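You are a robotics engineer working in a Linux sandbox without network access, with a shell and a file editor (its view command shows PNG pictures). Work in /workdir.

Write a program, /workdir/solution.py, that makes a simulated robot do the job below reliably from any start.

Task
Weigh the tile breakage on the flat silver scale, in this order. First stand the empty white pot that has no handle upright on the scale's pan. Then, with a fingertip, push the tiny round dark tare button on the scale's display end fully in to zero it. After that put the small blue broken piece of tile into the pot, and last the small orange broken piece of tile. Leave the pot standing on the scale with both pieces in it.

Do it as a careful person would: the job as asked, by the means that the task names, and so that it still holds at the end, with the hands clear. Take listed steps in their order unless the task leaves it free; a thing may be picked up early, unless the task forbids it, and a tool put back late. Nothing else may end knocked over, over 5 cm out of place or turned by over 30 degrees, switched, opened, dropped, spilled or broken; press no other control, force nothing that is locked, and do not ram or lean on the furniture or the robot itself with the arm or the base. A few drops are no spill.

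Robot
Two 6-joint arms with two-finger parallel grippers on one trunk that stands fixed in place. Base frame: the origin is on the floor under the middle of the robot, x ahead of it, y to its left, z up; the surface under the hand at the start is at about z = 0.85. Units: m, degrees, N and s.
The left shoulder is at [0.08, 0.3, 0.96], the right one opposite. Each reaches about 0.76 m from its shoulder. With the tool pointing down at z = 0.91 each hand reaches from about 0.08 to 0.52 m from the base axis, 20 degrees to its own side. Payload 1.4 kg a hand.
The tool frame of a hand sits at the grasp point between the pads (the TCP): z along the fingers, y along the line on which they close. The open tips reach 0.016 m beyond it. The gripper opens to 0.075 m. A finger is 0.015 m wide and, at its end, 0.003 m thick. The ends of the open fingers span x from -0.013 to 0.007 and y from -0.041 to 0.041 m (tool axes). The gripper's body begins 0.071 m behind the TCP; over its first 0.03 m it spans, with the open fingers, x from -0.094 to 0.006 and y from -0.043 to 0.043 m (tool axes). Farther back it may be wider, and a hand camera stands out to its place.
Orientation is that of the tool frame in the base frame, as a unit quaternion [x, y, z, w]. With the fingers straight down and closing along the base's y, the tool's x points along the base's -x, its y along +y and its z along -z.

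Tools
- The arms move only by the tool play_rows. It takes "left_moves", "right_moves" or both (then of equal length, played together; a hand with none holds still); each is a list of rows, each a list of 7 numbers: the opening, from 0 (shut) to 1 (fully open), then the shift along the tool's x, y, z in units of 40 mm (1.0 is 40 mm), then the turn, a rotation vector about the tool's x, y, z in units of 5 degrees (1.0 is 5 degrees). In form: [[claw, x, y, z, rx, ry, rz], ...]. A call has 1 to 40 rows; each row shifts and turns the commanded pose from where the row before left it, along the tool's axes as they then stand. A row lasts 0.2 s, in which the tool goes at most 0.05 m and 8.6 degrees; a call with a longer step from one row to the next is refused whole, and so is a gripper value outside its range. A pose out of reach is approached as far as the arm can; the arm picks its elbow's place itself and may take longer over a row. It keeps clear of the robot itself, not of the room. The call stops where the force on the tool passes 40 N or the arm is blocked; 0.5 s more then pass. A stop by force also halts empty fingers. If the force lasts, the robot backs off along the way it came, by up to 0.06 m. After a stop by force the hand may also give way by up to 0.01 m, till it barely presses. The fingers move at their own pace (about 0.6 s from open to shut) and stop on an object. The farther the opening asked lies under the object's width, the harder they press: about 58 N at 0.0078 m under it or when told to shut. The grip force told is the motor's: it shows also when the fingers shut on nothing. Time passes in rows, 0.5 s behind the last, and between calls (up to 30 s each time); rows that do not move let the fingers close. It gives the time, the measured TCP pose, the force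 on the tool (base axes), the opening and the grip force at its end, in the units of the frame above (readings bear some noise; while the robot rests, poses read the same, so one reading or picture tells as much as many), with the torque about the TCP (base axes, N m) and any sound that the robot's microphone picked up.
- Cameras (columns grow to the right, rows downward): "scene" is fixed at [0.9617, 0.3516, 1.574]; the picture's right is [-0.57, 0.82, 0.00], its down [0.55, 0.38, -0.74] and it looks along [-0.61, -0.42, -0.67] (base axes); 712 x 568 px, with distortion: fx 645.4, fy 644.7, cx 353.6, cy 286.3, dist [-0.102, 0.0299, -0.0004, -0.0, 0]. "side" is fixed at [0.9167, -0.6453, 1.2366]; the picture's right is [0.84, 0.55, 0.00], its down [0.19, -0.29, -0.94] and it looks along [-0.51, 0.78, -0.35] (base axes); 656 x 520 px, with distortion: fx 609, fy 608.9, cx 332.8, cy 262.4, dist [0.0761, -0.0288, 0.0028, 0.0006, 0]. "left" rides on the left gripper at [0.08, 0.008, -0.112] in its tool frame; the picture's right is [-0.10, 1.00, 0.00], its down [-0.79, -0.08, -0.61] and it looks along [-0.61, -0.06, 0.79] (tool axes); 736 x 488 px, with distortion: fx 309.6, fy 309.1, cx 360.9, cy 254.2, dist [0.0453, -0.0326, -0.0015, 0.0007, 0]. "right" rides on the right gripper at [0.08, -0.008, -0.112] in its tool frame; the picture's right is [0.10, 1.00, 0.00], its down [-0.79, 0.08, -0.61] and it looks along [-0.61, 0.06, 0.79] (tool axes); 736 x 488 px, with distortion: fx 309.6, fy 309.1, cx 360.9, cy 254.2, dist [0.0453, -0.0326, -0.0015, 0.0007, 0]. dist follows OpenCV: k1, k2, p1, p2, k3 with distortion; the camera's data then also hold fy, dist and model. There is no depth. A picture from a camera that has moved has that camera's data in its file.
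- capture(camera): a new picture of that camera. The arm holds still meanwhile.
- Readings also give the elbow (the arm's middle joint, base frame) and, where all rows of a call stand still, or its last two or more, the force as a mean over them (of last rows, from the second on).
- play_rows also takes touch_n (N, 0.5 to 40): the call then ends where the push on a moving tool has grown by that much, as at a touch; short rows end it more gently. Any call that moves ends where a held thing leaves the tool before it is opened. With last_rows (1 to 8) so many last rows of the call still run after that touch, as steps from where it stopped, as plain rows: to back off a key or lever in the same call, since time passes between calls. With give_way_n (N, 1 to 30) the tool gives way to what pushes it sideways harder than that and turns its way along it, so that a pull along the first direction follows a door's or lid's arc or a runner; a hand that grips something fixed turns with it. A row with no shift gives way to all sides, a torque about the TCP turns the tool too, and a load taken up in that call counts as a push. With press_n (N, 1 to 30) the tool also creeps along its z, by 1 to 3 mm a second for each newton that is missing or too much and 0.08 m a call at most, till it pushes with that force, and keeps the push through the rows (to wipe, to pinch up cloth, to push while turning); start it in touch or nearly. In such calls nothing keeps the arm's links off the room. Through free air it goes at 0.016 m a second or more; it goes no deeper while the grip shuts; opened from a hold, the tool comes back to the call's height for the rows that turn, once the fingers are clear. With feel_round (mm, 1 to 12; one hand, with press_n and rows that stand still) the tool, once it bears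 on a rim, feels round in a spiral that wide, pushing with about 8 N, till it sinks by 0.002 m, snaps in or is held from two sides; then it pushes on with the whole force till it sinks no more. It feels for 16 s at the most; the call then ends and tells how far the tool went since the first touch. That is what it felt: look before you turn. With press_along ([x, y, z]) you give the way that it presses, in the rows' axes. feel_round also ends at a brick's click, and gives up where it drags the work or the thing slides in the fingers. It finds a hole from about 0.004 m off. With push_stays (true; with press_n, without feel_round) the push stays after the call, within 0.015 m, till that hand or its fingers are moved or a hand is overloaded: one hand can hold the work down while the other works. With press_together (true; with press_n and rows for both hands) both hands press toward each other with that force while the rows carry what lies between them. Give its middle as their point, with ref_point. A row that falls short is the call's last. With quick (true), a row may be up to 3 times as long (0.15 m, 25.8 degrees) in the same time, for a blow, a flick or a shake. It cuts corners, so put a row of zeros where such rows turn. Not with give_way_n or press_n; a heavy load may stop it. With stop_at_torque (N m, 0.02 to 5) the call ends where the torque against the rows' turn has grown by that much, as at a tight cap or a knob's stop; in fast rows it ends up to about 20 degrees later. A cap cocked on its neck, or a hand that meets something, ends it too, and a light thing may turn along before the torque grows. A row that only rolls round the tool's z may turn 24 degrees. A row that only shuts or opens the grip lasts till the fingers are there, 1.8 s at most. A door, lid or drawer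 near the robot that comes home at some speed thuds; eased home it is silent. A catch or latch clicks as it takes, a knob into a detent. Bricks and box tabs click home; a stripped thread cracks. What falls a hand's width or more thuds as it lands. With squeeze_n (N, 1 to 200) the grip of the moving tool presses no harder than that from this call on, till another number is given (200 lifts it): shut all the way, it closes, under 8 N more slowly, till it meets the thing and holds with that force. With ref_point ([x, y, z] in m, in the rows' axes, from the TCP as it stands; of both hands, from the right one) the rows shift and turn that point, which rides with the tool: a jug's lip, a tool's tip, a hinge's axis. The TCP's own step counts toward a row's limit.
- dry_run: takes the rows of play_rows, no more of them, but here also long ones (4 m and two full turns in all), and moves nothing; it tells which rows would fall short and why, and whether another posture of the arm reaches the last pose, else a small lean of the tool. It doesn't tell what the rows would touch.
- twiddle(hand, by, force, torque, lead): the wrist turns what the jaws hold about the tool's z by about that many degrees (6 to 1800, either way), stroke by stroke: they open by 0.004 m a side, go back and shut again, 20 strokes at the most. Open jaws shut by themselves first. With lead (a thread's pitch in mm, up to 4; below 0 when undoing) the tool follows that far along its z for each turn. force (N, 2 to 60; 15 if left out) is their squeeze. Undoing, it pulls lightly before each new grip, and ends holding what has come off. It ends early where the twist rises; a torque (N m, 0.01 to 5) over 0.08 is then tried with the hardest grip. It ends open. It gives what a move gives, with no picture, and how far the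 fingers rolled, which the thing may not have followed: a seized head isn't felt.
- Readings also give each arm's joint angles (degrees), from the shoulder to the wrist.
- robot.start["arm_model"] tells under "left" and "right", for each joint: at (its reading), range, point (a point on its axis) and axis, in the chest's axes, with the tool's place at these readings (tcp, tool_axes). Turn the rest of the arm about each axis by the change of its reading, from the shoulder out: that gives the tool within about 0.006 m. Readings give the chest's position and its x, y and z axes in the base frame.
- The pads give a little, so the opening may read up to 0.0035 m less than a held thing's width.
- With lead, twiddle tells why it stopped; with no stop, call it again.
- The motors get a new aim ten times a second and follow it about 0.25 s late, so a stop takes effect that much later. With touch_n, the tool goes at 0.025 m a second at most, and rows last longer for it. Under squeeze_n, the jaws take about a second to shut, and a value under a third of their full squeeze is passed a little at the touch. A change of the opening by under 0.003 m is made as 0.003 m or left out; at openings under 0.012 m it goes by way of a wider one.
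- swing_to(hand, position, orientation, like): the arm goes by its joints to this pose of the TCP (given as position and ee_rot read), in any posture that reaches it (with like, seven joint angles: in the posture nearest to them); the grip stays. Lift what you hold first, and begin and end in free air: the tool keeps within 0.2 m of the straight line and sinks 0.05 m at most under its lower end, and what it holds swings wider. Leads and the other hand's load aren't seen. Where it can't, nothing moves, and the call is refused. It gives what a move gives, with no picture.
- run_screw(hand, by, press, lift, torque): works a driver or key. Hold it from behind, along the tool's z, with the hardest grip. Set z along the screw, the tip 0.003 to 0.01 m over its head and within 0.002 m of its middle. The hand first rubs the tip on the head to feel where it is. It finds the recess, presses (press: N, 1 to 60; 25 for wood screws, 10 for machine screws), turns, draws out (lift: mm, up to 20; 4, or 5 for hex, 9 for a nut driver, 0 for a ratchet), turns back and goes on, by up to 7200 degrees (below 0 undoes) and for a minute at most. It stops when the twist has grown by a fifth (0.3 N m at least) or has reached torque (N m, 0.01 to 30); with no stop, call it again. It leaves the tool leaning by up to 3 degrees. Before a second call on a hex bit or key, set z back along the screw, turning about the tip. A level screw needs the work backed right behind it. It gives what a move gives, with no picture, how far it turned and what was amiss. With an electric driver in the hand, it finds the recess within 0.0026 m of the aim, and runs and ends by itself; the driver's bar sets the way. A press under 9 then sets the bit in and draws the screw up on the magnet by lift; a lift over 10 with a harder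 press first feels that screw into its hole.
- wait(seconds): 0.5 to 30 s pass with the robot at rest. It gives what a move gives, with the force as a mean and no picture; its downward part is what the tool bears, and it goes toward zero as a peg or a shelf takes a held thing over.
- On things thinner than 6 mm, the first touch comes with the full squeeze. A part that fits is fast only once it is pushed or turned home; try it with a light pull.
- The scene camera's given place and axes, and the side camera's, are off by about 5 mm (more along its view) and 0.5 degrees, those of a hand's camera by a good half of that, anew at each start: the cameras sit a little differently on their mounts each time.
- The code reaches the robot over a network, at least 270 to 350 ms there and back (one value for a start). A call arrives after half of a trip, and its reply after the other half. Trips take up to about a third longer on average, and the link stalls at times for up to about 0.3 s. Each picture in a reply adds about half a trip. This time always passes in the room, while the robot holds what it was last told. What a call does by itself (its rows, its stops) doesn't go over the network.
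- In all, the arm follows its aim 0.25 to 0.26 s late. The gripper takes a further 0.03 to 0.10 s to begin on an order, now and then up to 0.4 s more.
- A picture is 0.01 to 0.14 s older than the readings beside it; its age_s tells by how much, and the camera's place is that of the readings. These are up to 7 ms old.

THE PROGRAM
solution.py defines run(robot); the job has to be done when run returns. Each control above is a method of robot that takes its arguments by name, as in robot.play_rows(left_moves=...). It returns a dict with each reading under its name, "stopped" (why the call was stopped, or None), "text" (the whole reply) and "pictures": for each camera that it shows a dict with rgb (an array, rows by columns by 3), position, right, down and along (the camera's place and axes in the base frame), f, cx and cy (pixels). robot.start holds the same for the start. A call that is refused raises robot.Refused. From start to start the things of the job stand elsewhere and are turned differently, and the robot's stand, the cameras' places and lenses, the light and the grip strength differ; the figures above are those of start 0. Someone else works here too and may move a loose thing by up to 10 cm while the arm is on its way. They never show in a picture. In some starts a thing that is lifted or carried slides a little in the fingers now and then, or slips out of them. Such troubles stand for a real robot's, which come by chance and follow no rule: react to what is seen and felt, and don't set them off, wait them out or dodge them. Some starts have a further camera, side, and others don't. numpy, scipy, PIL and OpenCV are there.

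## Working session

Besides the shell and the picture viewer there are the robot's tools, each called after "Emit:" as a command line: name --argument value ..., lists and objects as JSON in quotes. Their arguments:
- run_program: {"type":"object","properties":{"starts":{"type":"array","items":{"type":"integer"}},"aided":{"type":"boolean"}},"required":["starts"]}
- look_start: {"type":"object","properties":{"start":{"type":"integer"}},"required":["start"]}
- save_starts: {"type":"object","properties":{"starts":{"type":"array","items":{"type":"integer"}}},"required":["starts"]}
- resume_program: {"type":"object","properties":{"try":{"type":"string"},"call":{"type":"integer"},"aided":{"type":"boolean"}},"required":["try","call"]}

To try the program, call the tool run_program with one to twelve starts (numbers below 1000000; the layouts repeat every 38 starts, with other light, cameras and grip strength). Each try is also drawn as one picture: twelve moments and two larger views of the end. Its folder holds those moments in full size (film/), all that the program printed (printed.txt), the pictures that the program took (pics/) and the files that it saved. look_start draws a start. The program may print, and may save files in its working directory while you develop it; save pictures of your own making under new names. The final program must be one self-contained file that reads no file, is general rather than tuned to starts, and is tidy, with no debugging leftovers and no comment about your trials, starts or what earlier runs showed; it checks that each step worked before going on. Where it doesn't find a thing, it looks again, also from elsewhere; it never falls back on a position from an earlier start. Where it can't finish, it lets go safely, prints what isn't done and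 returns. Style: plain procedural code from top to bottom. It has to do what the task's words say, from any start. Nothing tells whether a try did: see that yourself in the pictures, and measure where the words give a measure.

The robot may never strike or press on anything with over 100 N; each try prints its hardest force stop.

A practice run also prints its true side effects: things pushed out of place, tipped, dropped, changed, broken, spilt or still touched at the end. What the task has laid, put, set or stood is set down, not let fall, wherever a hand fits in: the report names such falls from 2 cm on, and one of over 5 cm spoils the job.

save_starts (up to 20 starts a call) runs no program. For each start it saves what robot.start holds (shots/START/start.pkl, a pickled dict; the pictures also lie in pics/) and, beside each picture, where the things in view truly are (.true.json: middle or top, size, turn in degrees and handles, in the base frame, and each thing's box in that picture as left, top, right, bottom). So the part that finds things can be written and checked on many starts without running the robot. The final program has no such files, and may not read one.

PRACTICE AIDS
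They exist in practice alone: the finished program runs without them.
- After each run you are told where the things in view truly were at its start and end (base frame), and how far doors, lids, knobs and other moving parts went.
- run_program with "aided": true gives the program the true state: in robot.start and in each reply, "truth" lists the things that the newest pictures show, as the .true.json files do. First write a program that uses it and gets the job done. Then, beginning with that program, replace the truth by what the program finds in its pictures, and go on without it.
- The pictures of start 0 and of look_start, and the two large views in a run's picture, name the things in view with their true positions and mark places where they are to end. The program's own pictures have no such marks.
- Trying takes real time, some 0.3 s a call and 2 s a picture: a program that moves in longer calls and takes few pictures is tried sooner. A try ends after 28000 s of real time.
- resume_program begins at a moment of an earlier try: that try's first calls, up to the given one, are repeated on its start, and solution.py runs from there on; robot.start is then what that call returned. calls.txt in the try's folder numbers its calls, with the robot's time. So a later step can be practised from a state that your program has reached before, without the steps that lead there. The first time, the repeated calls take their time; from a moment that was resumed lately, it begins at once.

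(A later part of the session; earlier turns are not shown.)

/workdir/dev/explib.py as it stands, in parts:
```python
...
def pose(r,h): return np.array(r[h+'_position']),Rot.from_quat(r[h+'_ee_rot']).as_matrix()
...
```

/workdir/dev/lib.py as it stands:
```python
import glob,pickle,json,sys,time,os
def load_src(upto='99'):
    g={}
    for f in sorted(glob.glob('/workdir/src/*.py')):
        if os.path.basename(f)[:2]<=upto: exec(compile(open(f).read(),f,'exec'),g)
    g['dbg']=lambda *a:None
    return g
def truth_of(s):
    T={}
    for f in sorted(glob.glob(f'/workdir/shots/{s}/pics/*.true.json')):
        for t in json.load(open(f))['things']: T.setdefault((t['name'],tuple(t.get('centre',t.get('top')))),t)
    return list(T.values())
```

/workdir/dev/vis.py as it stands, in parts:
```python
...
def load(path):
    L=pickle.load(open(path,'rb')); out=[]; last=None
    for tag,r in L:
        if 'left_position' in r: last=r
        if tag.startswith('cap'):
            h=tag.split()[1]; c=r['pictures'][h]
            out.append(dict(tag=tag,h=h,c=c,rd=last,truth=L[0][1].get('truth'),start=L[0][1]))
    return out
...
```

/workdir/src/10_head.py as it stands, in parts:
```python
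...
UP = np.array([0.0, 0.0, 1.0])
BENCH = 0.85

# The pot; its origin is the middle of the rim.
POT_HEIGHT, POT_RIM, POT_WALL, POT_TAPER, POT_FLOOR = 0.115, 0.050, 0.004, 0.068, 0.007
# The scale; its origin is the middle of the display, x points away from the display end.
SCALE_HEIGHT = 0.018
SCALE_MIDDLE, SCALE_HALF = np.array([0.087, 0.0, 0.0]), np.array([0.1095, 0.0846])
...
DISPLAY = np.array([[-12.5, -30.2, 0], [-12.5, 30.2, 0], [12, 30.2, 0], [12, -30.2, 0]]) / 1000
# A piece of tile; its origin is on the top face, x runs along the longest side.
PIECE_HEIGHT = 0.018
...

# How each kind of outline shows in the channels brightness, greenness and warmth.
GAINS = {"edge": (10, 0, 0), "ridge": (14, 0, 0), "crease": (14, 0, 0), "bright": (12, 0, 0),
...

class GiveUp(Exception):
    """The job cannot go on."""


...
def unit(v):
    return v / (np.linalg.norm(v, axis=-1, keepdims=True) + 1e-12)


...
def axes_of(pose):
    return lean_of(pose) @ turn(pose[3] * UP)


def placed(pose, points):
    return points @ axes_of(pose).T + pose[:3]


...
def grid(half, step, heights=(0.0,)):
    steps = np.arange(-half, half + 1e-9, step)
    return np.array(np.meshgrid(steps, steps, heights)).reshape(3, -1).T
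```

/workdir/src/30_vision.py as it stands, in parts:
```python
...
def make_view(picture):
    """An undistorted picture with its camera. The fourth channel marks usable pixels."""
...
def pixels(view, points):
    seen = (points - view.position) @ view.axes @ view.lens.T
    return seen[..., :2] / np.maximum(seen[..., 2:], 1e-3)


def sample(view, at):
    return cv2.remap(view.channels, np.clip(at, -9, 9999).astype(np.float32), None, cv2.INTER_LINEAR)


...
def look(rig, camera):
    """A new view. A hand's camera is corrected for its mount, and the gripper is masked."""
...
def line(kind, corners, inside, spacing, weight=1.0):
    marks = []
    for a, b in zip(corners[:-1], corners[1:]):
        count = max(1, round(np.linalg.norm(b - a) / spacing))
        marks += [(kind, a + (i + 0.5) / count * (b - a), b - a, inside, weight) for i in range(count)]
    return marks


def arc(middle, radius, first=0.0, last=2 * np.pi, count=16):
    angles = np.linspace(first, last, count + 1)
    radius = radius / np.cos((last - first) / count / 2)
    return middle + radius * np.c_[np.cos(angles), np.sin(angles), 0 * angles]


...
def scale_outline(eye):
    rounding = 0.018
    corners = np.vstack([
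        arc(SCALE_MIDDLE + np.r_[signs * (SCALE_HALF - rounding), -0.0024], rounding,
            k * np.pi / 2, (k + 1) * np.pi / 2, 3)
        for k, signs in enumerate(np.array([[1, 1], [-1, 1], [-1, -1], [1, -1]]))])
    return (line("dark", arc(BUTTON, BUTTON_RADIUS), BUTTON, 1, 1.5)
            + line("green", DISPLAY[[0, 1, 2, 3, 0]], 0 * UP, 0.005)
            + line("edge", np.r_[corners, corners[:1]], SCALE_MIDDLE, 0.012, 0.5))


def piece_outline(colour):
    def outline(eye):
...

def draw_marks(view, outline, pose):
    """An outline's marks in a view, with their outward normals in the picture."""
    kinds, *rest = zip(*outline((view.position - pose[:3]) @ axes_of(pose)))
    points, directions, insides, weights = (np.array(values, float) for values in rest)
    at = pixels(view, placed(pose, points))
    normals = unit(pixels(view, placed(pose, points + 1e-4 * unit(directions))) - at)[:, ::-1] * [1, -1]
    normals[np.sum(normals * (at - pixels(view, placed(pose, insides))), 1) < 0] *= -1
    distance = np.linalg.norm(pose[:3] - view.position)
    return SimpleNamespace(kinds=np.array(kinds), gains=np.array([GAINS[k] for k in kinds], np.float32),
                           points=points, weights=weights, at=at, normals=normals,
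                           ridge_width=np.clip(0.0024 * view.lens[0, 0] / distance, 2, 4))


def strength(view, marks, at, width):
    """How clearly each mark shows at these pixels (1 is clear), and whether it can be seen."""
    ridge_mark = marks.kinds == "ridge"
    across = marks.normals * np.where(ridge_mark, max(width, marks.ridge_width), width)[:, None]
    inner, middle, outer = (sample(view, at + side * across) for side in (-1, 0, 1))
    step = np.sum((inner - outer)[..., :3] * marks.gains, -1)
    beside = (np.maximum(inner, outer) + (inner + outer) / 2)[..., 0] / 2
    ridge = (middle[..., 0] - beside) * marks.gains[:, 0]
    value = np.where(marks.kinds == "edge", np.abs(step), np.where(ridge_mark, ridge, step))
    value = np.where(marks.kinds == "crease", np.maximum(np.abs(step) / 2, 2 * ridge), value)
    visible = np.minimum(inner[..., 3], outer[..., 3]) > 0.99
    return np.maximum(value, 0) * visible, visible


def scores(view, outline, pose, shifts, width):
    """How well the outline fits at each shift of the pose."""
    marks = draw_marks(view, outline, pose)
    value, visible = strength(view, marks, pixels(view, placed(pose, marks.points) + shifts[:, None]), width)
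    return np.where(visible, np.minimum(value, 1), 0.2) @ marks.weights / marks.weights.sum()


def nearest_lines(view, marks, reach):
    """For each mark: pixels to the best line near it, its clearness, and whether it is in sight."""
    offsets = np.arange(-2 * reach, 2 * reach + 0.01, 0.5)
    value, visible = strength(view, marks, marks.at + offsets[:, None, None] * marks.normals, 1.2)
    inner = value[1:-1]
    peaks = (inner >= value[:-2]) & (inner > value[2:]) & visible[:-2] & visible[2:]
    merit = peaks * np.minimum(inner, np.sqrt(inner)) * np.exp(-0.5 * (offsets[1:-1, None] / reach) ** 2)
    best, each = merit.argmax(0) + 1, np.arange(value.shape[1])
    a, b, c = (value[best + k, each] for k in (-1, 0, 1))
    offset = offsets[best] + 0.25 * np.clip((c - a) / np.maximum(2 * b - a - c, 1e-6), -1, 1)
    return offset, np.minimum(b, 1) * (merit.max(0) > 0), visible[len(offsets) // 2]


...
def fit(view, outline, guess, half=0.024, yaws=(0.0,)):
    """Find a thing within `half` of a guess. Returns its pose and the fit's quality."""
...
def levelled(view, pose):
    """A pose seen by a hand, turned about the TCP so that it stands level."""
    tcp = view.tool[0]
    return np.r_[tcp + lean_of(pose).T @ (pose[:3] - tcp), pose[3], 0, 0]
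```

View /workdir/dev/m1.png

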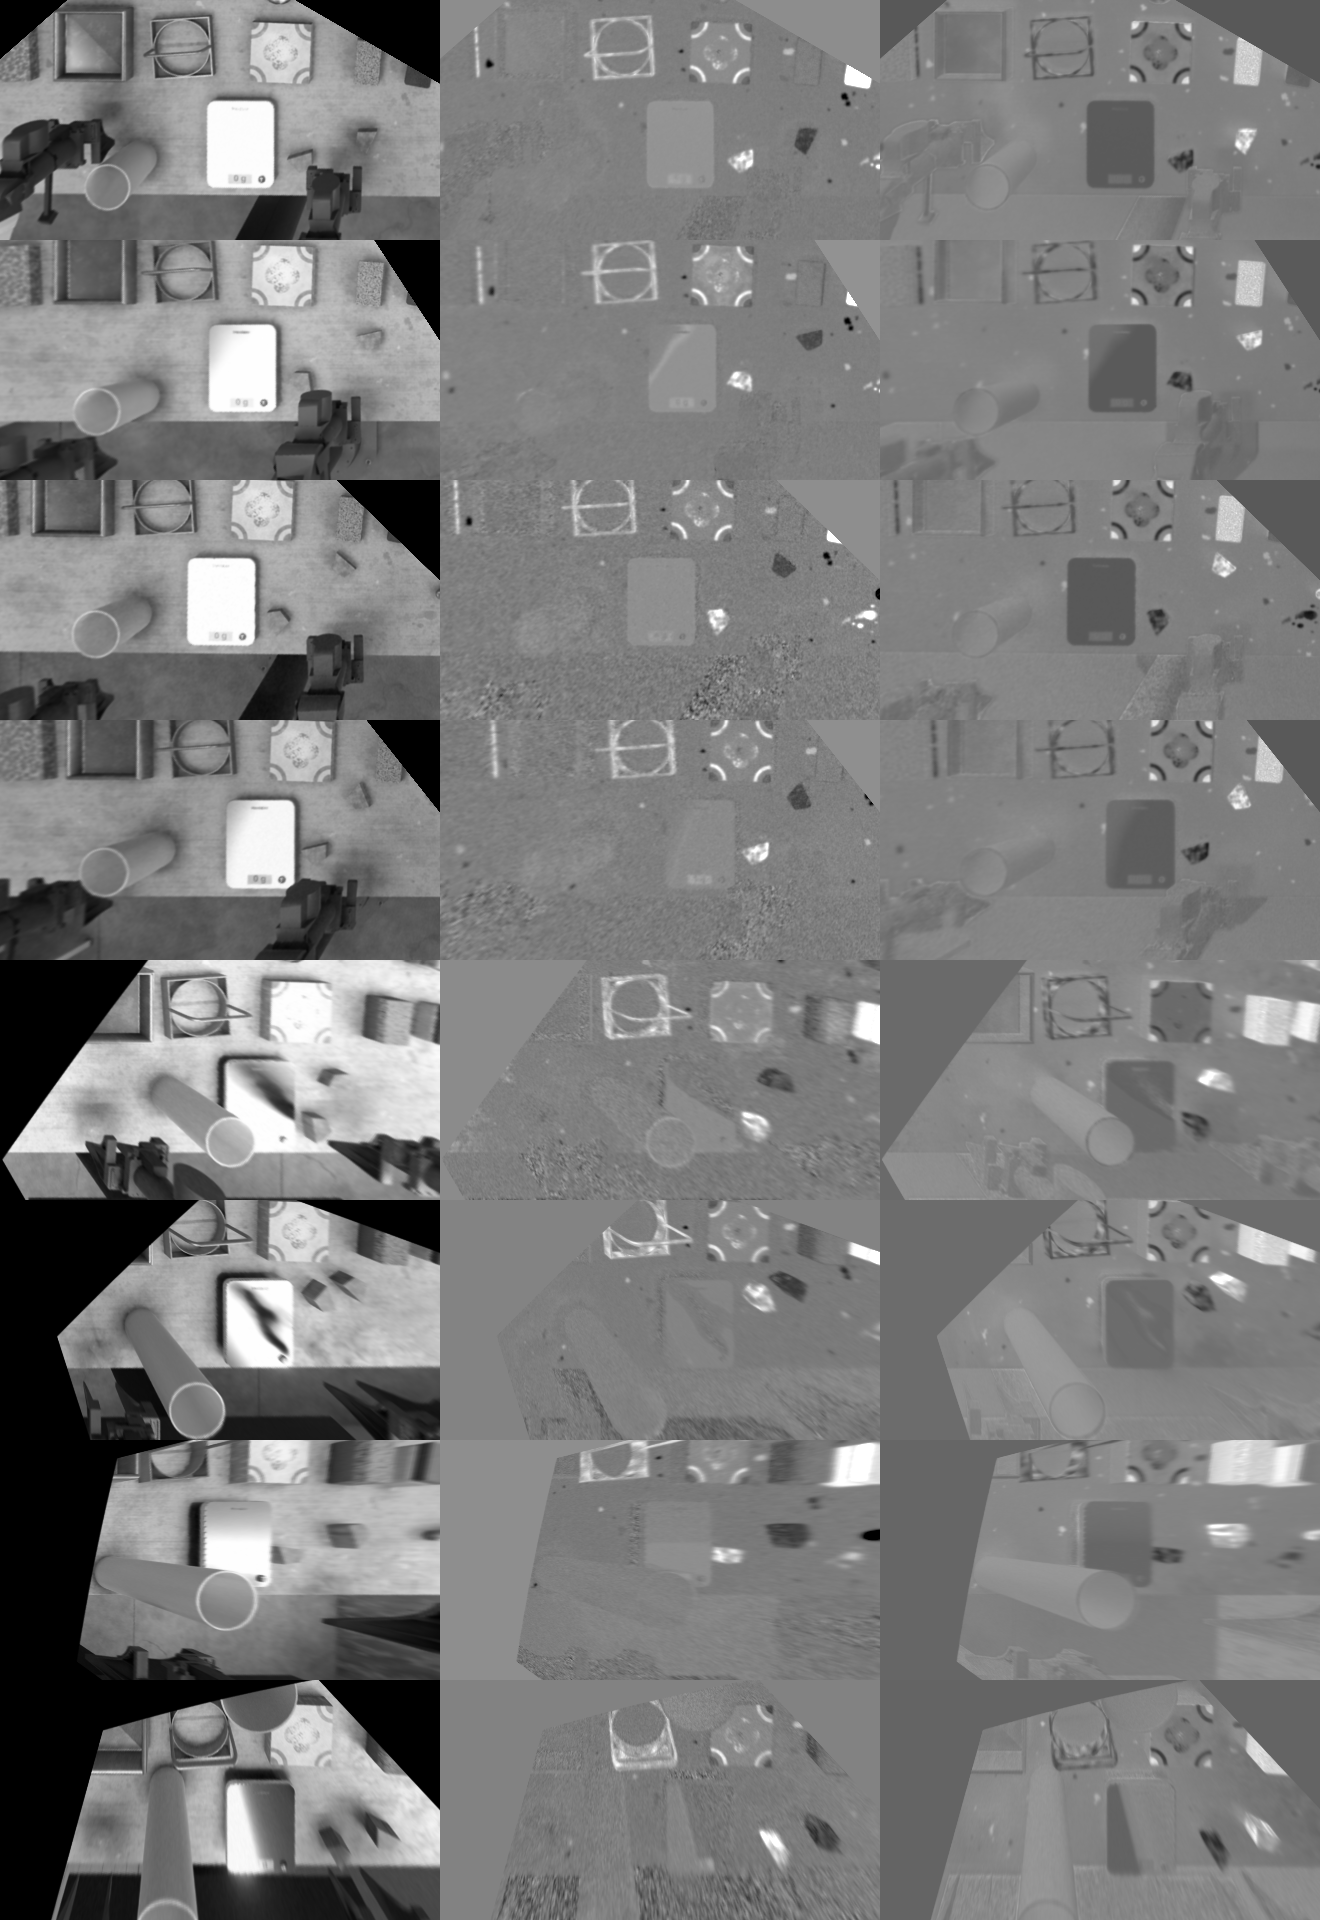

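```bash
cd /workdir; python3 - <<'E'
s=open('src/10_head.py').read()
a=s.index('# The scale; its origin'); b=s.index('# A piece of tile')
s=s[:a]+'''# The scale; its origin is the middle of its top, x points away from the display end.
SCALE_HEIGHT, SCALE_HALF = 0.018, np.array([0.1095, 0.0846])
PAN_MIDDLE = np.array([0.017, 0.0, 0.0])
BUTTON, BUTTON_RADIUS, BUTTON_RISE = np.array([-0.087, -0.055, 0.0]), 0.0091, 0.003
DISPLAY = np.array([[-99.5, -30.2, 0], [-99.5, 30.2, 0], [-75, 30.2, 0], [-75, -30.2, 0]]) / 1000
'''+s[b:]
a=s.index('# How each kind of outline'); b=s.index('class GiveUp')
s=s[:a]+'''# How each kind of line shows: the gains for an inner side that is brighter, greener or warmer
# than the outer one, for a step of brightness either way, and for a thin bright streak.
GAINS = {"edge": (0, 0, 0, 10, 0), "ridge": (0, 0, 0, 0, 14), "crease": (0, 0, 0, 7, 28),
         "bright": (12, 0, 0, 0, 0), "dark": (-5, 0, 0, 0, 0), "finger": (-8, 0, 0, 0, 0),
         "display": (0, 25, 0, 4, 0), "blue": (0, 12, -2.5, 0, 0), "orange": (0, -10, 3, 0, 0)}


'''+s[b:]
open('src/10_head.py','w').write(s)
s=open('src/30_vision.py').read()
s=s.replace('arc(SCALE_MIDDLE + np.r_[signs','arc(np.r_[signs').replace('line("green", DISPLAY[[0, 1, 2, 3, 0]], 0 * UP, 0.005)','line("display", DISPLAY[[0, 1, 2, 3, 0]], DISPLAY.mean(0), 0.005)').replace('np.r_[corners, corners[:1]], SCALE_MIDDLE, 0.012','np.r_[corners, corners[:1]], 0 * UP, 0.012')
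a=s.index('def draw_marks'); b=s.index('def nearest_lines')
s=s[:a]+'''def draw_marks(view, outline, pose):
    """An outline's marks in a view, with their outward normals in the picture."""
    kinds, *rest = zip(*outline((view.position - pose[:3]) @ axes_of(pose)))
    points, directions, insides, weights = (np.array(values, float) for values in rest)
    at = pixels(view, placed(pose, points))
    normals = unit(pixels(view, placed(pose, points + 1e-4 * unit(directions))) - at)[:, ::-1] * [1, -1]
    normals[np.sum(normals * (at - pixels(view, placed(pose, insides))), 1) < 0] *= -1
    rim_width = np.clip(0.0024 * pixels_per_metre(view, pose), 2, 4)
    return SimpleNamespace(gains=np.array([GAINS[kind] for kind in kinds], np.float32), points=points,
                           weights=weights, at=at, normals=normals,
                           least_width=rim_width * (np.array(kinds) == "ridge"))


def strength(view, marks, at, width):
    """How clearly each mark shows at these pixels (1 is clear), and whether it can be seen."""
    across = marks.normals * np.maximum(width, marks.least_width)[:, None]
    inner, middle, outer = (sample(view, at + side * across) for side in (-1, 0, 1))
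    step = inner - outer
    streak = middle[..., 0] - (inner[..., 0] + outer[..., 0]) / 2 - np.abs(step[..., 0]) / 4
    value = np.maximum(np.einsum("...ij,ij->...i", step[..., :3], marks.gains[:, :3]),
                       np.maximum(np.abs(step[..., 0]) * marks.gains[:, 3], streak * marks.gains[:, 4]))
    visible = np.minimum(inner[..., 3], outer[..., 3]) > 0.99
    return value * visible, visible


def scores(view, outline, pose, shifts, width):
    """How well the outline fits at each shift of the pose."""
    marks = draw_marks(view, outline, pose)
    value, visible = strength(view, marks, pixels(view, placed(pose, marks.points) + shifts[:, None]), width)
    return np.where(visible, np.minimum(value, 1), 0.2) @ marks.weights / marks.weights.sum()


'''+s[b:]
s=s.replace('''def sample(view, at):''','''def pixels_per_metre(view, place):
    return view.lens[0, 0] / np.linalg.norm(place[:3] - view.position)


def sample(view, at):''')
open('src/30_vision.py','w').write(s)
E
cat > src/40_find.py <<'E'
# ---------------------------------------------------------------- finding things

def make_thing(name, outline, height, step, turns):
    """A thing of the job; a search for it goes in steps of this length and through so many turns."""
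    return SimpleNamespace(name=name, outline=outline, height=height, step=step, pose=None,
                           yaws=np.arange(turns) * 2 * np.pi / turns)


def make_things():
    return (make_thing("pot", pot_outline, POT_HEIGHT, 0.003, 1),
            make_thing("scale", scale_outline, SCALE_HEIGHT, 0.008, 36),
            [make_thing(colour + " piece", piece_outline(colour), PIECE_HEIGHT, 0.006, 18)
             for colour in ("blue", "orange")])


def search(view, thing, cells, count=5):
    """Look for a thing all over these square cells. Returns (pose, quality) pairs, the best first."""
    def sparse(eye):
        return thing.outline(eye)[::3]

    shifts, places, values = grid(CELL / 2, thing.step), [], []
    for cell in cells + thing.height * UP:
        width = max(2.0, 0.8 * thing.step * pixels_per_metre(view, cell))
        values.append(np.max([scores(view, sparse, np.r_[cell, yaw, 0, 0], shifts, width)
                              for yaw in thing.yaws], 0))
        places.append(cell + shifts)
    places, values, found = np.vstack(places), np.concatenate(values), []
    for _ in range(count):
        place = places[values.argmax()]
        values[np.linalg.norm(places - place, axis=1) < 0.025] = -1
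        found.append(fit(view, thing.outline, np.r_[place, 0, 0, 0], 0.012, thing.yaws))
    return sorted(found, key=lambda result: -result[1])
E
cat >> src/10_head.py <<'E'
E
python3 - <<'E'
s=open('/workdir/src/10_head.py').read()
s=s.replace('BENCH = 0.85\n','''BENCH = 0.85
# The part of the bench that is searched, as the middles of square cells.
CELL = 0.2
CELLS = np.array([[x, y, BENCH] for x in (0.35, 0.55, 0.75) for y in np.arange(-0.5, 0.51, CELL)])
''')
open('/workdir/src/10_head.py','w').write(s)
E
cat > dev/tf1.py <<'E'
import sys; sys.path.insert(0,'/workdir/dev')
from lib import *
globals().update(load_src('40'))
pot,scale,pieces=make_things()
for s in map(int,sys.argv[1:]):
    st=pickle.load(open(f'/workdir/shots/{s}/start.pkl','rb')); out=[]
    T=truth_of(s); pc=sorted([t for t in T if 'piece' in t['name']],key=lambda t:t['centre'][0])
    t0=time.time()
    for cam in ('scene','side'):
        v=make_view(st['pictures'][cam])
        for th,ts in ((pot,[t for t in T if t['name']=='mixing pot']),(scale,[t for t in T if t['name']=='kitchen scale']),(pieces[0],pc),(pieces[1],pc)):
            F=search(v,th,CELLS)
            good=[];bad=[0]
            for p,q in F:
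                t=min(ts,key=lambda t:np.linalg.norm(p[:2]-t['centre'][:2]))
                d=np.linalg.norm(p[:2]-t['centre'][:2])
                dy=0 if th is pot else (np.degrees(p[3])-(t['yaw']+90 if th is scale else t['yaw']-3)+180)%360-180
                if d<0.035: good.append((q,dy))
                else: bad.append(q)
            g=max(good) if good else (0,0)
            out.append('%2d/%2d%s%s'%(g[0]*100,max(bad)*100,'!' if g[0]<max(bad)+0.05 else ' ','y' if abs(g[1])>12 else ' '))
        out.append('|')
    print('%2d'%s,' '.join(out),round(time.time()-t0,1),flush=True)
E
export OMP_NUM_THREADS=1; (python3 dev/tf1.py $(seq 0 18) > /tmp/a.txt &  python3 dev/tf1.py $(seq 19 37) > /tmp/b.txt; wait); cat /tmp/a.txt /tmp/b.txt
```

```text
 0 92/37   86/57   72/31   89/51   | 94/52   86/52   72/50   85/43   | 8.0
 1 92/45   87/54   65/34   84/47   | 89/48   86/60   80/46   85/45   | 8.5
 2 88/38   88/52   70/49   88/49   | 79/50    0/57!  69/55   84/60   | 7.8
 3 93/42   87/57   64/46   74/41   | 93/50   58/62!y 62/63!  85/54   | 7.9
 4 93/30   88/46   69/54   86/57   | 91/53   80/54   75/49   90/49   | 8.2
 5 93/38   87/51   51/46!  87/50   | 91/34    0/59!  74/45   91/37   | 8.4
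 6 87/43   82/56   72/45   84/48   | 93/44   52/44 y 66/48   87/43   | 8.7
 7 89/40   83/62   76/46   77/42   | 94/46   57/57!y 65/44   90/51   | 8.1
 8 86/36   91/60   79/49   85/44   | 96/38   58/54!y 75/49   86/53   | 8.1
 9 89/37   86/55   68/44   90/53   | 90/48   84/50   61/36   87/47   | 8.2
10 91/45   87/63   69/49   79/45   | 91/44   80/52   55/43   81/27   | 8.1
11 91/47   82/54   72/52   82/56   | 94/49    0/54!  65/49   78/50   | 7.8
12 69/41   89/58   74/49   81/52   | 93/47   86/56   69/48   83/29   | 8.1
13 95/38   89/52    0/53!   0/50!  | 94/49    0/56!  70/45   82/63   | 8.2
14 92/40   78/54   69/45   90/46   | 94/59    0/60!  65/61!y 77/63   | 8.1
15 75/37   87/56   79/52   87/57   | 92/50   89/60   73/47   84/45   | 8.2
16 87/45   81/62   70/59   80/46   | 94/47   52/63!y 63/43   83/60   | 7.9
17 88/34   88/55   66/59   82/49   | 93/39   81/56   75/50   84/57   | 8.2
18 93/37   84/56   75/49   88/55   | 92/39   59/59!y 76/48   92/53   | 7.9
19 92/32   92/47   74/54   84/48   | 95/41    0/68!  72/58   87/54   | 8.7
20 61/40   91/51   74/44   85/52   | 89/41   84/50   76/51   86/49   | 8.3
21 88/50   85/48   67/48   80/51   | 96/45   77/51   72/43   92/46   | 8.0
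22 88/37    0/57!  70/61   78/47   | 94/39   83/51   71/46   86/58   | 8.1
23 93/44   92/63   65/48   86/53   | 92/45   84/62   69/38   83/47   | 8.4
24 87/42   90/64   76/49   79/36   | 97/46   80/61   66/48   82/34   | 8.5
25 90/49   92/53   68/56   87/46   | 93/40   47/58!y 71/44   93/51   | 8.6
26 95/38   90/48   73/49   87/55   | 89/41   62/65!  65/54   83/56   | 8.6
27 95/37   86/62   71/50   87/49   | 92/39   79/57   69/52   87/53   | 8.1
28 80/35   92/54   79/48   86/62   | 90/45   85/50   66/55   86/50   | 8.2
29 90/47    0/64!  74/46   87/51   | 93/37   80/49   68/48   89/34   | 8.0
30 91/41   83/55   66/59   82/50   | 91/45   85/46   61/48   84/45   | 7.9
31 85/31   84/57   72/46   86/35   | 93/49   86/49   81/46   72/49   | 8.2
32 89/40   89/48   75/44   89/38   | 93/49   80/51   65/48   88/65   | 8.4
33 69/36   86/51   76/49   85/65   | 93/68   66/60 y 60/59!  92/64   | 8.1
34 75/40   87/57   68/48   63/61!  | 95/44   84/51   70/52   88/44   | 8.5
35 91/45    0/63!  75/45   84/51   | 94/43   74/60   76/60   89/54   | 8.0
36 91/42   78/66   81/45   82/45   | 89/60   54/55!y  0/53!  88/64   | 8.0
37 87/42   92/53   75/50   85/53   | 90/34   78/49   74/48   89/53   | 8.0
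```

```bash
cd /workdir; cat > dev/tf3.py <<'E'
import sys; sys.path.insert(0,'/workdir/dev')
from lib import *
globals().update(load_src('40'))
pot,scale,pieces=make_things()
for s,cam in ((22,'scene'),(29,'scene'),(35,'scene'),(0,'scene'),(2,'side'),(5,'side'),(11,'side'),(13,'side'),(14,'side'),(19,'side'),(3,'side')):
    st=pickle.load(open(f'/workdir/shots/{s}/start.pkl','rb'))
    t=[t for t in truth_of(s) if t['name']=='kitchen scale'][0]
    v=make_view(st['pictures'][cam]); g=np.r_[t['centre'][:2],0.868,0,0,0]
    p,q=fit(v,scale_outline,g)
    m=draw_marks(v,scale_outline,p); o,c,vis=nearest_lines(v,m,1.5)
    w=max(2,0.0064*pixels_per_metre(v,p)); val,_=strength(v,m,m.at,w); val=np.minimum(val,1)
    top=max(scores(v,lambda e:scale_outline(e)[::3],np.r_[c_+0.018*UP,y,0,0],grid(.1,.008),w).max() for c_ in CELLS for y in scale.yaws[::2])
    print(s,cam,'q',round(q,2),'fine',np.round([c[:16].mean(),c[16:50].mean(),c[50:].mean()],2),'coarse',np.round([val[:16].mean(),val[16:50].mean(),val[50:].mean()],2),round(val@m.weights/m.weights.sum(),2),'top',round(top,2),np.round((p-g)[:3]*1000))
E
python3 dev/tf3.py
```

```text
Traceback (most recent call last):
  File "/workdir/dev/tf3.py", line 11, in <module>
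    w=max(2,0.0064*pixels_per_metre(v,p)); val,_=strength(v,m,m.at,w); val=np.minimum(val,1)
                                                 ~~~~~~~~^^^^^^^^^^^^
  File "/workdir/src/30_vision.py", line 154, in strength
    inner, middle, outer = (sample(view, at + side * across) for side in (-1, 0, 1))
    ^^^^^^^^^^^^^^^^^^^^
  File "/workdir/src/30_vision.py", line 154, in <genexpr>
    inner, middle, outer = (sample(view, at + side * across) for side in (-1, 0, 1))
                            ~~~~~~^^^^^^^^^^^^^^^^^^^^^^^^^^
  File "/workdir/src/30_vision.py", line 28, in sample
    return cv2.remap(view.channels, np.clip(at, -9, 9999).astype(np.float32), None, cv2.INTER_LINEAR)
           ~~~~~~~~~^^^^^^^^^^^^^^^^^^^^^^^^^^^^^^^^^^^^^^^^^^^^^^^^^^^^^^^^^^^^^^^^^^^^^^^^^^^^^^^^^
cv2.error: OpenCV(4.12.0) /io/opencv/modules/imgproc/src/imgwarp.cpp:1821: error: (-215:Assertion failed) ((map1.type() == CV_32FC2 || map1.type() == CV_16SC2) && map2.empty()) || (map1.type() == CV_32FC1 && map2.type() == CV_32FC1) in function 'remap'
```

```bash
cd /workdir; sed -i 's/strength(v,m,m.at,w); val=np.minimum(val,1)/strength(v,m,m.at[None],w); val=np.minimum(val[0],1)/' dev/tf3.py; python3 dev/tf3.py
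```

```text
22 scene q 0.75 fine [1.   0.49 1.  ] coarse [1.  0.6 1. ] 0.85 top 0.9 [-2.  2. -3.]
29 scene q 0.72 fine [1.   0.37 1.  ] coarse [1.   0.49 1.  ] 0.81 top 0.91 [-10.  -2.  -3.]
35 scene q 0.73 fine [1.   0.38 1.  ] coarse [1.   0.48 1.  ] 0.8 top 0.92 [ 6. -0. -2.]
0 scene q 0.87 fine [0.73 1.   1.  ] coarse [0.14 1.   0.84] 0.71 top 0.93 [-10.   4.   1.]
2 side q 0.46 fine [1.   0.11 0.69] coarse [0.8  0.17 0.74] 0.54 top 0.87 [2. 2. 1.]
5 side q 0.8 fine [0.94 0.85 0.99] coarse [0.62 0.93 0.97] 0.86 top 0.93 [3. 0. 3.]
11 side q 0.81 fine [1.   0.86 0.95] coarse [0.92 0.87 0.98] 0.92 top 0.92 [ 9. -6.  1.]
13 side q 0.61 fine [0.97 0.64 0.99] coarse [0.12 0.69 0.98] 0.64 top 0.92 [-3. -1.  2.]
14 side q 0.6 fine [0.74 0.68 0.71] coarse [0.59 0.79 0.73] 0.72 top 0.96 [8. 6. 0.]
19 side q 0.75 fine [0.97 0.85 0.9 ] coarse [0.57 0.91 0.93] 0.82 top 0.92 [ 2.  1. -3.]
3 side q 0.75 fine [0.97 0.99 0.86] coarse [0.55 1.   0.87] 0.83 top 0.91 [-2. -0. -1.]
```

```bash
cd /workdir; python3 - <<'E'
s=open('src/30_vision.py').read()
a=s.index('def strength'); b=s.index('def scores')
s=s[:a]+'''def strength(view, marks, at, width):
    """How clearly each mark shows at these pixels (1 is clear), and whether it can be seen.

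    What changes along a line counts against it, which keeps clutter from passing for one.
    """
    across = marks.normals * np.maximum(width, marks.least_width)[:, None]
    along = across[:, ::-1] * [1, -1]
    inner, middle, outer = (sample(view, at + side * across) for side in (-1, 0, 1))
    step, drift = inner - outer, sample(view, at + along) - sample(view, at - along)
    signed, signed_drift = (np.einsum("...ij,ij->...i", d[..., :3], marks.gains[:, :3]) for d in (step, drift))
    either = np.abs(step[..., 0]) - np.abs(drift[..., 0])
    streak = middle[..., 0] - (inner[..., 0] + outer[..., 0]) / 2 - np.abs(step[..., 0]) / 4
    value = np.max([signed - np.abs(signed_drift), either * marks.gains[:, 3], streak * marks.gains[:, 4]], 0)
    visible = np.minimum(inner[..., 3], outer[..., 3]) > 0.99
    return np.maximum(value, 0) * visible, visible


'''+s[b:]
open('src/30_vision.py','w').write(s)
E
python3 dev/tf3.py;export OMP_NUM_THREADS=1; (python3 dev/tf1.py $(seq 0 18) > /tmp/a.txt &  python3 dev/tf1.py $(seq 19 37) > /tmp/b.txt; wait); cat /tmp/a.txt /tmp/b.txt
```

```text
22 scene q 0.73 fine [1.   0.41 1.  ] coarse [0.93 0.51 1.  ] 0.8 top 0.76 [-2.  2. -3.]
29 scene q 0.69 fine [1.   0.29 1.  ] coarse [1.   0.38 1.  ] 0.77 top 0.79 [-10.  -2.  -3.]
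35 scene q 0.72 fine [1.   0.31 1.  ] coarse [0.99 0.4  1.  ] 0.77 top 0.77 [ 6.  0. -2.]
0 scene q 0.86 fine [0.66 1.   1.  ] coarse [0.11 0.9  0.75] 0.63 top 0.77 [-10.   4.   1.]
2 side q 0.41 fine [0.99 0.04 0.58] coarse [0.77 0.04 0.56] 0.42 top 0.67 [2. 1. 1.]
5 side q 0.77 fine [0.94 0.76 0.98] coarse [0.6  0.81 0.86] 0.77 top 0.76 [3. 0. 3.]
11 side q 0.78 fine [1.   0.77 0.95] coarse [0.77 0.8  0.91] 0.83 top 0.81 [ 8. -6.  0.]
13 side q 0.55 fine [0.85 0.61 0.96] coarse [0.09 0.53 0.91] 0.55 top 0.77 [-2. -1.  2.]
14 side q 0.52 fine [0.54 0.58 0.66] coarse [0.41 0.51 0.58] 0.51 top 0.83 [ 8.  3. -0.]
19 side q 0.7 fine [0.87 0.76 0.84] coarse [0.56 0.78 0.78] 0.72 top 0.68 [ 3.  2. -2.]
3 side q 0.68 fine [0.82 0.91 0.79] coarse [0.4  0.89 0.75] 0.71 top 0.72 [-1. -0. -1.]
 0 92/35   85/50   68/34   83/52   | 92/51   83/51   68/43   77/38   | 10.1
 1 91/39   82/45   60/33   77/44   | 89/47   82/56   75/43   80/46   | 10.4
 2 85/37   86/44   67/36   81/49   | 79/44    0/52!  66/51   78/54   | 9.8
 3 94/42   82/48   61/39   68/36   | 92/46   68/54   56/52!  78/46   | 9.6
 4 92/28   84/42   62/50   81/48   | 89/46   75/50   70/41   83/41   | 10.0
 5 92/36   85/35    0/36!  81/49   | 90/29   76/49   66/44   87/33   | 11.5
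 6 85/39   81/53   64/38   78/42   | 93/41    0/52!  59/46   82/52   | 11.0
 7 86/39   81/56   71/38   69/39   | 92/43   48/54!y 55/43   86/47   | 11.2
 8 84/36   90/53   74/42   79/41   | 95/36   55/48 y 67/42   79/46   | 11.5
 9 88/39   82/53   65/43   85/49   | 88/42   80/41   56/45   82/40   | 11.3
10 90/37   82/54   56/42   71/39   | 90/40    0/47!  47/34   76/28   | 11.4
11 88/39   76/36   66/49   77/48   | 93/45   78/55   62/42   71/43   | 11.3
12 68/38   86/50   68/47   76/48   | 93/43   82/49   58/42   75/28   | 11.3
13 95/35   87/44    0/47!  33/43!  | 94/43    0/55!  62/37   77/61   | 12.2
14 90/36   75/54   64/40   84/43   | 93/53    0/48!  68/53   74/55   | 11.8
15 73/34   84/55   71/49   77/52   | 91/47   86/51   67/39   77/40   | 12.2
16 86/41   79/55   65/54   75/39   | 93/43    0/47!  57/37   76/47   | 12.3
17 87/31   84/39   64/55   77/44   | 91/34   79/51   72/39   80/50   | 12.0
18 93/35   81/49   68/48   79/48   | 92/39   55/52!y 71/41   86/56   | 11.4
19 92/30   88/49   71/52   80/42   | 94/39   34/42!y 68/53   83/49   | 10.2
20 60/34   87/46   69/48   81/49   | 86/45   81/39   68/44   82/43   | 10.2
21 87/43   80/39   65/50   72/46   | 96/41   72/47   66/37   86/44   | 9.7
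22 87/39   73/50   65/59   75/47   | 92/36   79/46   67/40   81/51   | 10.2
23 92/42   90/48   65/52   83/47   | 91/41   81/46   65/32   79/50   | 10.1
24 85/37   88/58   72/40   70/37   | 97/33   76/55   59/40   77/31   | 12.0
25 89/45   90/55   67/49   81/48   | 92/34   68/50   63/49   88/63   | 10.8
26 96/33   88/50   70/47   83/48   | 88/37   61/49   61/47   79/51   | 11.4
27 93/37   81/51   65/48   81/48   | 92/35   71/51   62/46   83/46   | 11.3
28 79/32   90/43   74/48   80/55   | 89/43   81/50   63/49   80/45   | 11.0
29 90/40   69/62   74/39   77/45   | 93/36   78/46   65/43   85/39   | 11.5
30 88/37   80/45   65/58   78/43   | 91/35   81/47   55/38   78/37   | 11.4
31 84/31   82/50   69/43   79/31   | 92/44   83/55   77/39   68/44   | 11.0
32 87/38   89/47   73/41   83/28   | 93/36   75/38   63/41   86/55   | 11.8
33 68/31   84/42   72/48   74/59   | 92/66   77/46   56/52!  87/56   | 11.7
34 72/36   83/53   64/47   56/55!  | 94/41   80/54   68/43   82/49   | 12.1
35 88/44   71/62   71/41   77/50   | 95/40   66/52   73/51   83/46   | 11.7
36 90/42   75/55   76/37   75/37   | 87/54   46/56!y  0/50!  80/56   | 11.4
37 86/41   90/47   70/47   80/47   | 90/29   73/32   69/44   86/47   | 11.6
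```

```bash
cd /workdir; cat >> dev/lib.py <<'E'

import numpy as np, cv2
from types import SimpleNamespace
class Replay:
    """Feeds look() from a log."""
    def __init__(s,G,run):
        s.G=G; s.L=pickle.load(open(f'/workdir/runs/{run}/log.pkl','rb')); s.start=s.L[0][2]
        s.rig=SimpleNamespace(robot=s,reading=s.start,arms={h:G['arm_of'](s.start,h) for h in('left','right')},mounts={h:SimpleNamespace(pose=np.zeros(6),quality=0.0) for h in('left','right')})
    def capture(s,camera): return s.cur
    def views(s,cams=('left','right','scene','side')):
        for i,(n,k,r) in enumerate(s.L):
            if n=='capture':
                s.cur=r
                if k['camera'] in cams:
                    v=s.G['look'](s.rig,k['camera']); p=r['pictures'][k['camera']]
                    v.rgb=cv2.undistort(p['rgb'],v.lens,np.array(p['dist'],float)); v.truth=r.get('truth'); v.gap=s.rig.reading.get(k['camera']+'_finger_gap')
                    yield i,k['camera'],v
            elif 'left_position' in r: s.rig.reading=r
def overlay(G,v,outline,pose,size=260,zoom=1.5,text=''):
    m=G['draw_marks'](v,outline,pose); o,c,vis=G['nearest_lines'](v,m,1.5)
    ctr=m.at.mean(0); A=np.array([[zoom,0,size*zoom/2-zoom*ctr[0]],[0,zoom,size*zoom/2-zoom*ctr[1]]])
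    im=cv2.warpAffine(np.ascontiguousarray(v.rgb[...,::-1]),A,(int(size*zoom),)*2,flags=cv2.INTER_CUBIC)
    for a,oo,cc,vv in zip(m.at,o,c,vis):
        p=A@np.r_[a,1]; col=(255,0,255) if not vv else (0,255,0) if cc*np.exp(-.5*(oo/1.2)**2)>0.5 else (0,0,255)
        cv2.circle(im,(int(p[0]*16),int(p[1]*16)),20,col,-1,cv2.LINE_AA,4)
    cv2.putText(im,text,(3,14),0,0.45,(0,255,255),1,cv2.LINE_AA)
    return im
def sheet(tiles,cols,out='/workdir/dev/m1.png'):
    tiles=list(tiles)+[0*tiles[0]]*(-len(tiles)%cols)
    cv2.imwrite(out,np.vstack([np.hstack(tiles[i:i+cols]) for i in range(0,len(tiles),cols)]))
E
cat > dev/tp1.py <<'E'
import sys; sys.path.insert(0,'/workdir/dev')
from lib import *
G=load_src('40'); globals().update(G)
pot,scale,pieces=make_things(); tiles=[]
for run in ('004_start1','004_start6','004_start12','004_start15','004_start31'):
    R=Replay(G,run); pc=[t for t in R.start['truth'] if 'piece' in t['name']]
    sc=[t for t in R.start['truth'] if t['name']=='kitchen scale'][0]
    for i,c,v in R.views(('right',)):
        for th,t in zip(pieces,pc):
            g=np.r_[t['centre'][:2],0.868,np.radians(t['yaw']-3),0,0]
            if np.linalg.norm((v.tool[0]-g[:3])[:2])>0.05: continue
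            p,q=fit(v,th.outline,g,0.024,th.yaws)
            ps,qs=fit(v,scale_outline,np.r_[sc['centre'][:2],0.868,0,0,0])
            l=levelled(v,p)
            print(run[4:],i,th.name[:4],'h %.3f tilt %2d'%(v.tool[0][2]-.868,np.degrees(np.arccos(-v.tool[1][2,2]))),'q %.2f'%q,np.round((l-g)[:3]*1000,1),'yaw %.1f'%((np.degrees(p[3]-g[3])+180)%360-180),'lean',np.round(np.degrees(p[4:]),1),'| scale q %.2f'%qs,np.round(np.degrees(ps[4:]),1))
            tiles.append(overlay(G,v,th.outline,p,220,1.4,f'{run[4:]} {i} {q:.2f}'))
sheet(tiles[:24],6)
E
python3 dev/tp1.py
```

```text
Traceback (most recent call last):
  File "/workdir/dev/tp1.py", line 6, in <module>
    R=Replay(G,run); pc=[t for t in R.start['truth'] if 'piece' in t['name']]
  File "/workdir/dev/lib.py", line 19, in __init__
    s.G=G; s.L=pickle.load(open(f'/workdir/runs/{run}/log.pkl','rb')); s.start=s.L[0][2]
                                                                               ~~~~~~^^^
IndexError: tuple index out of range
```

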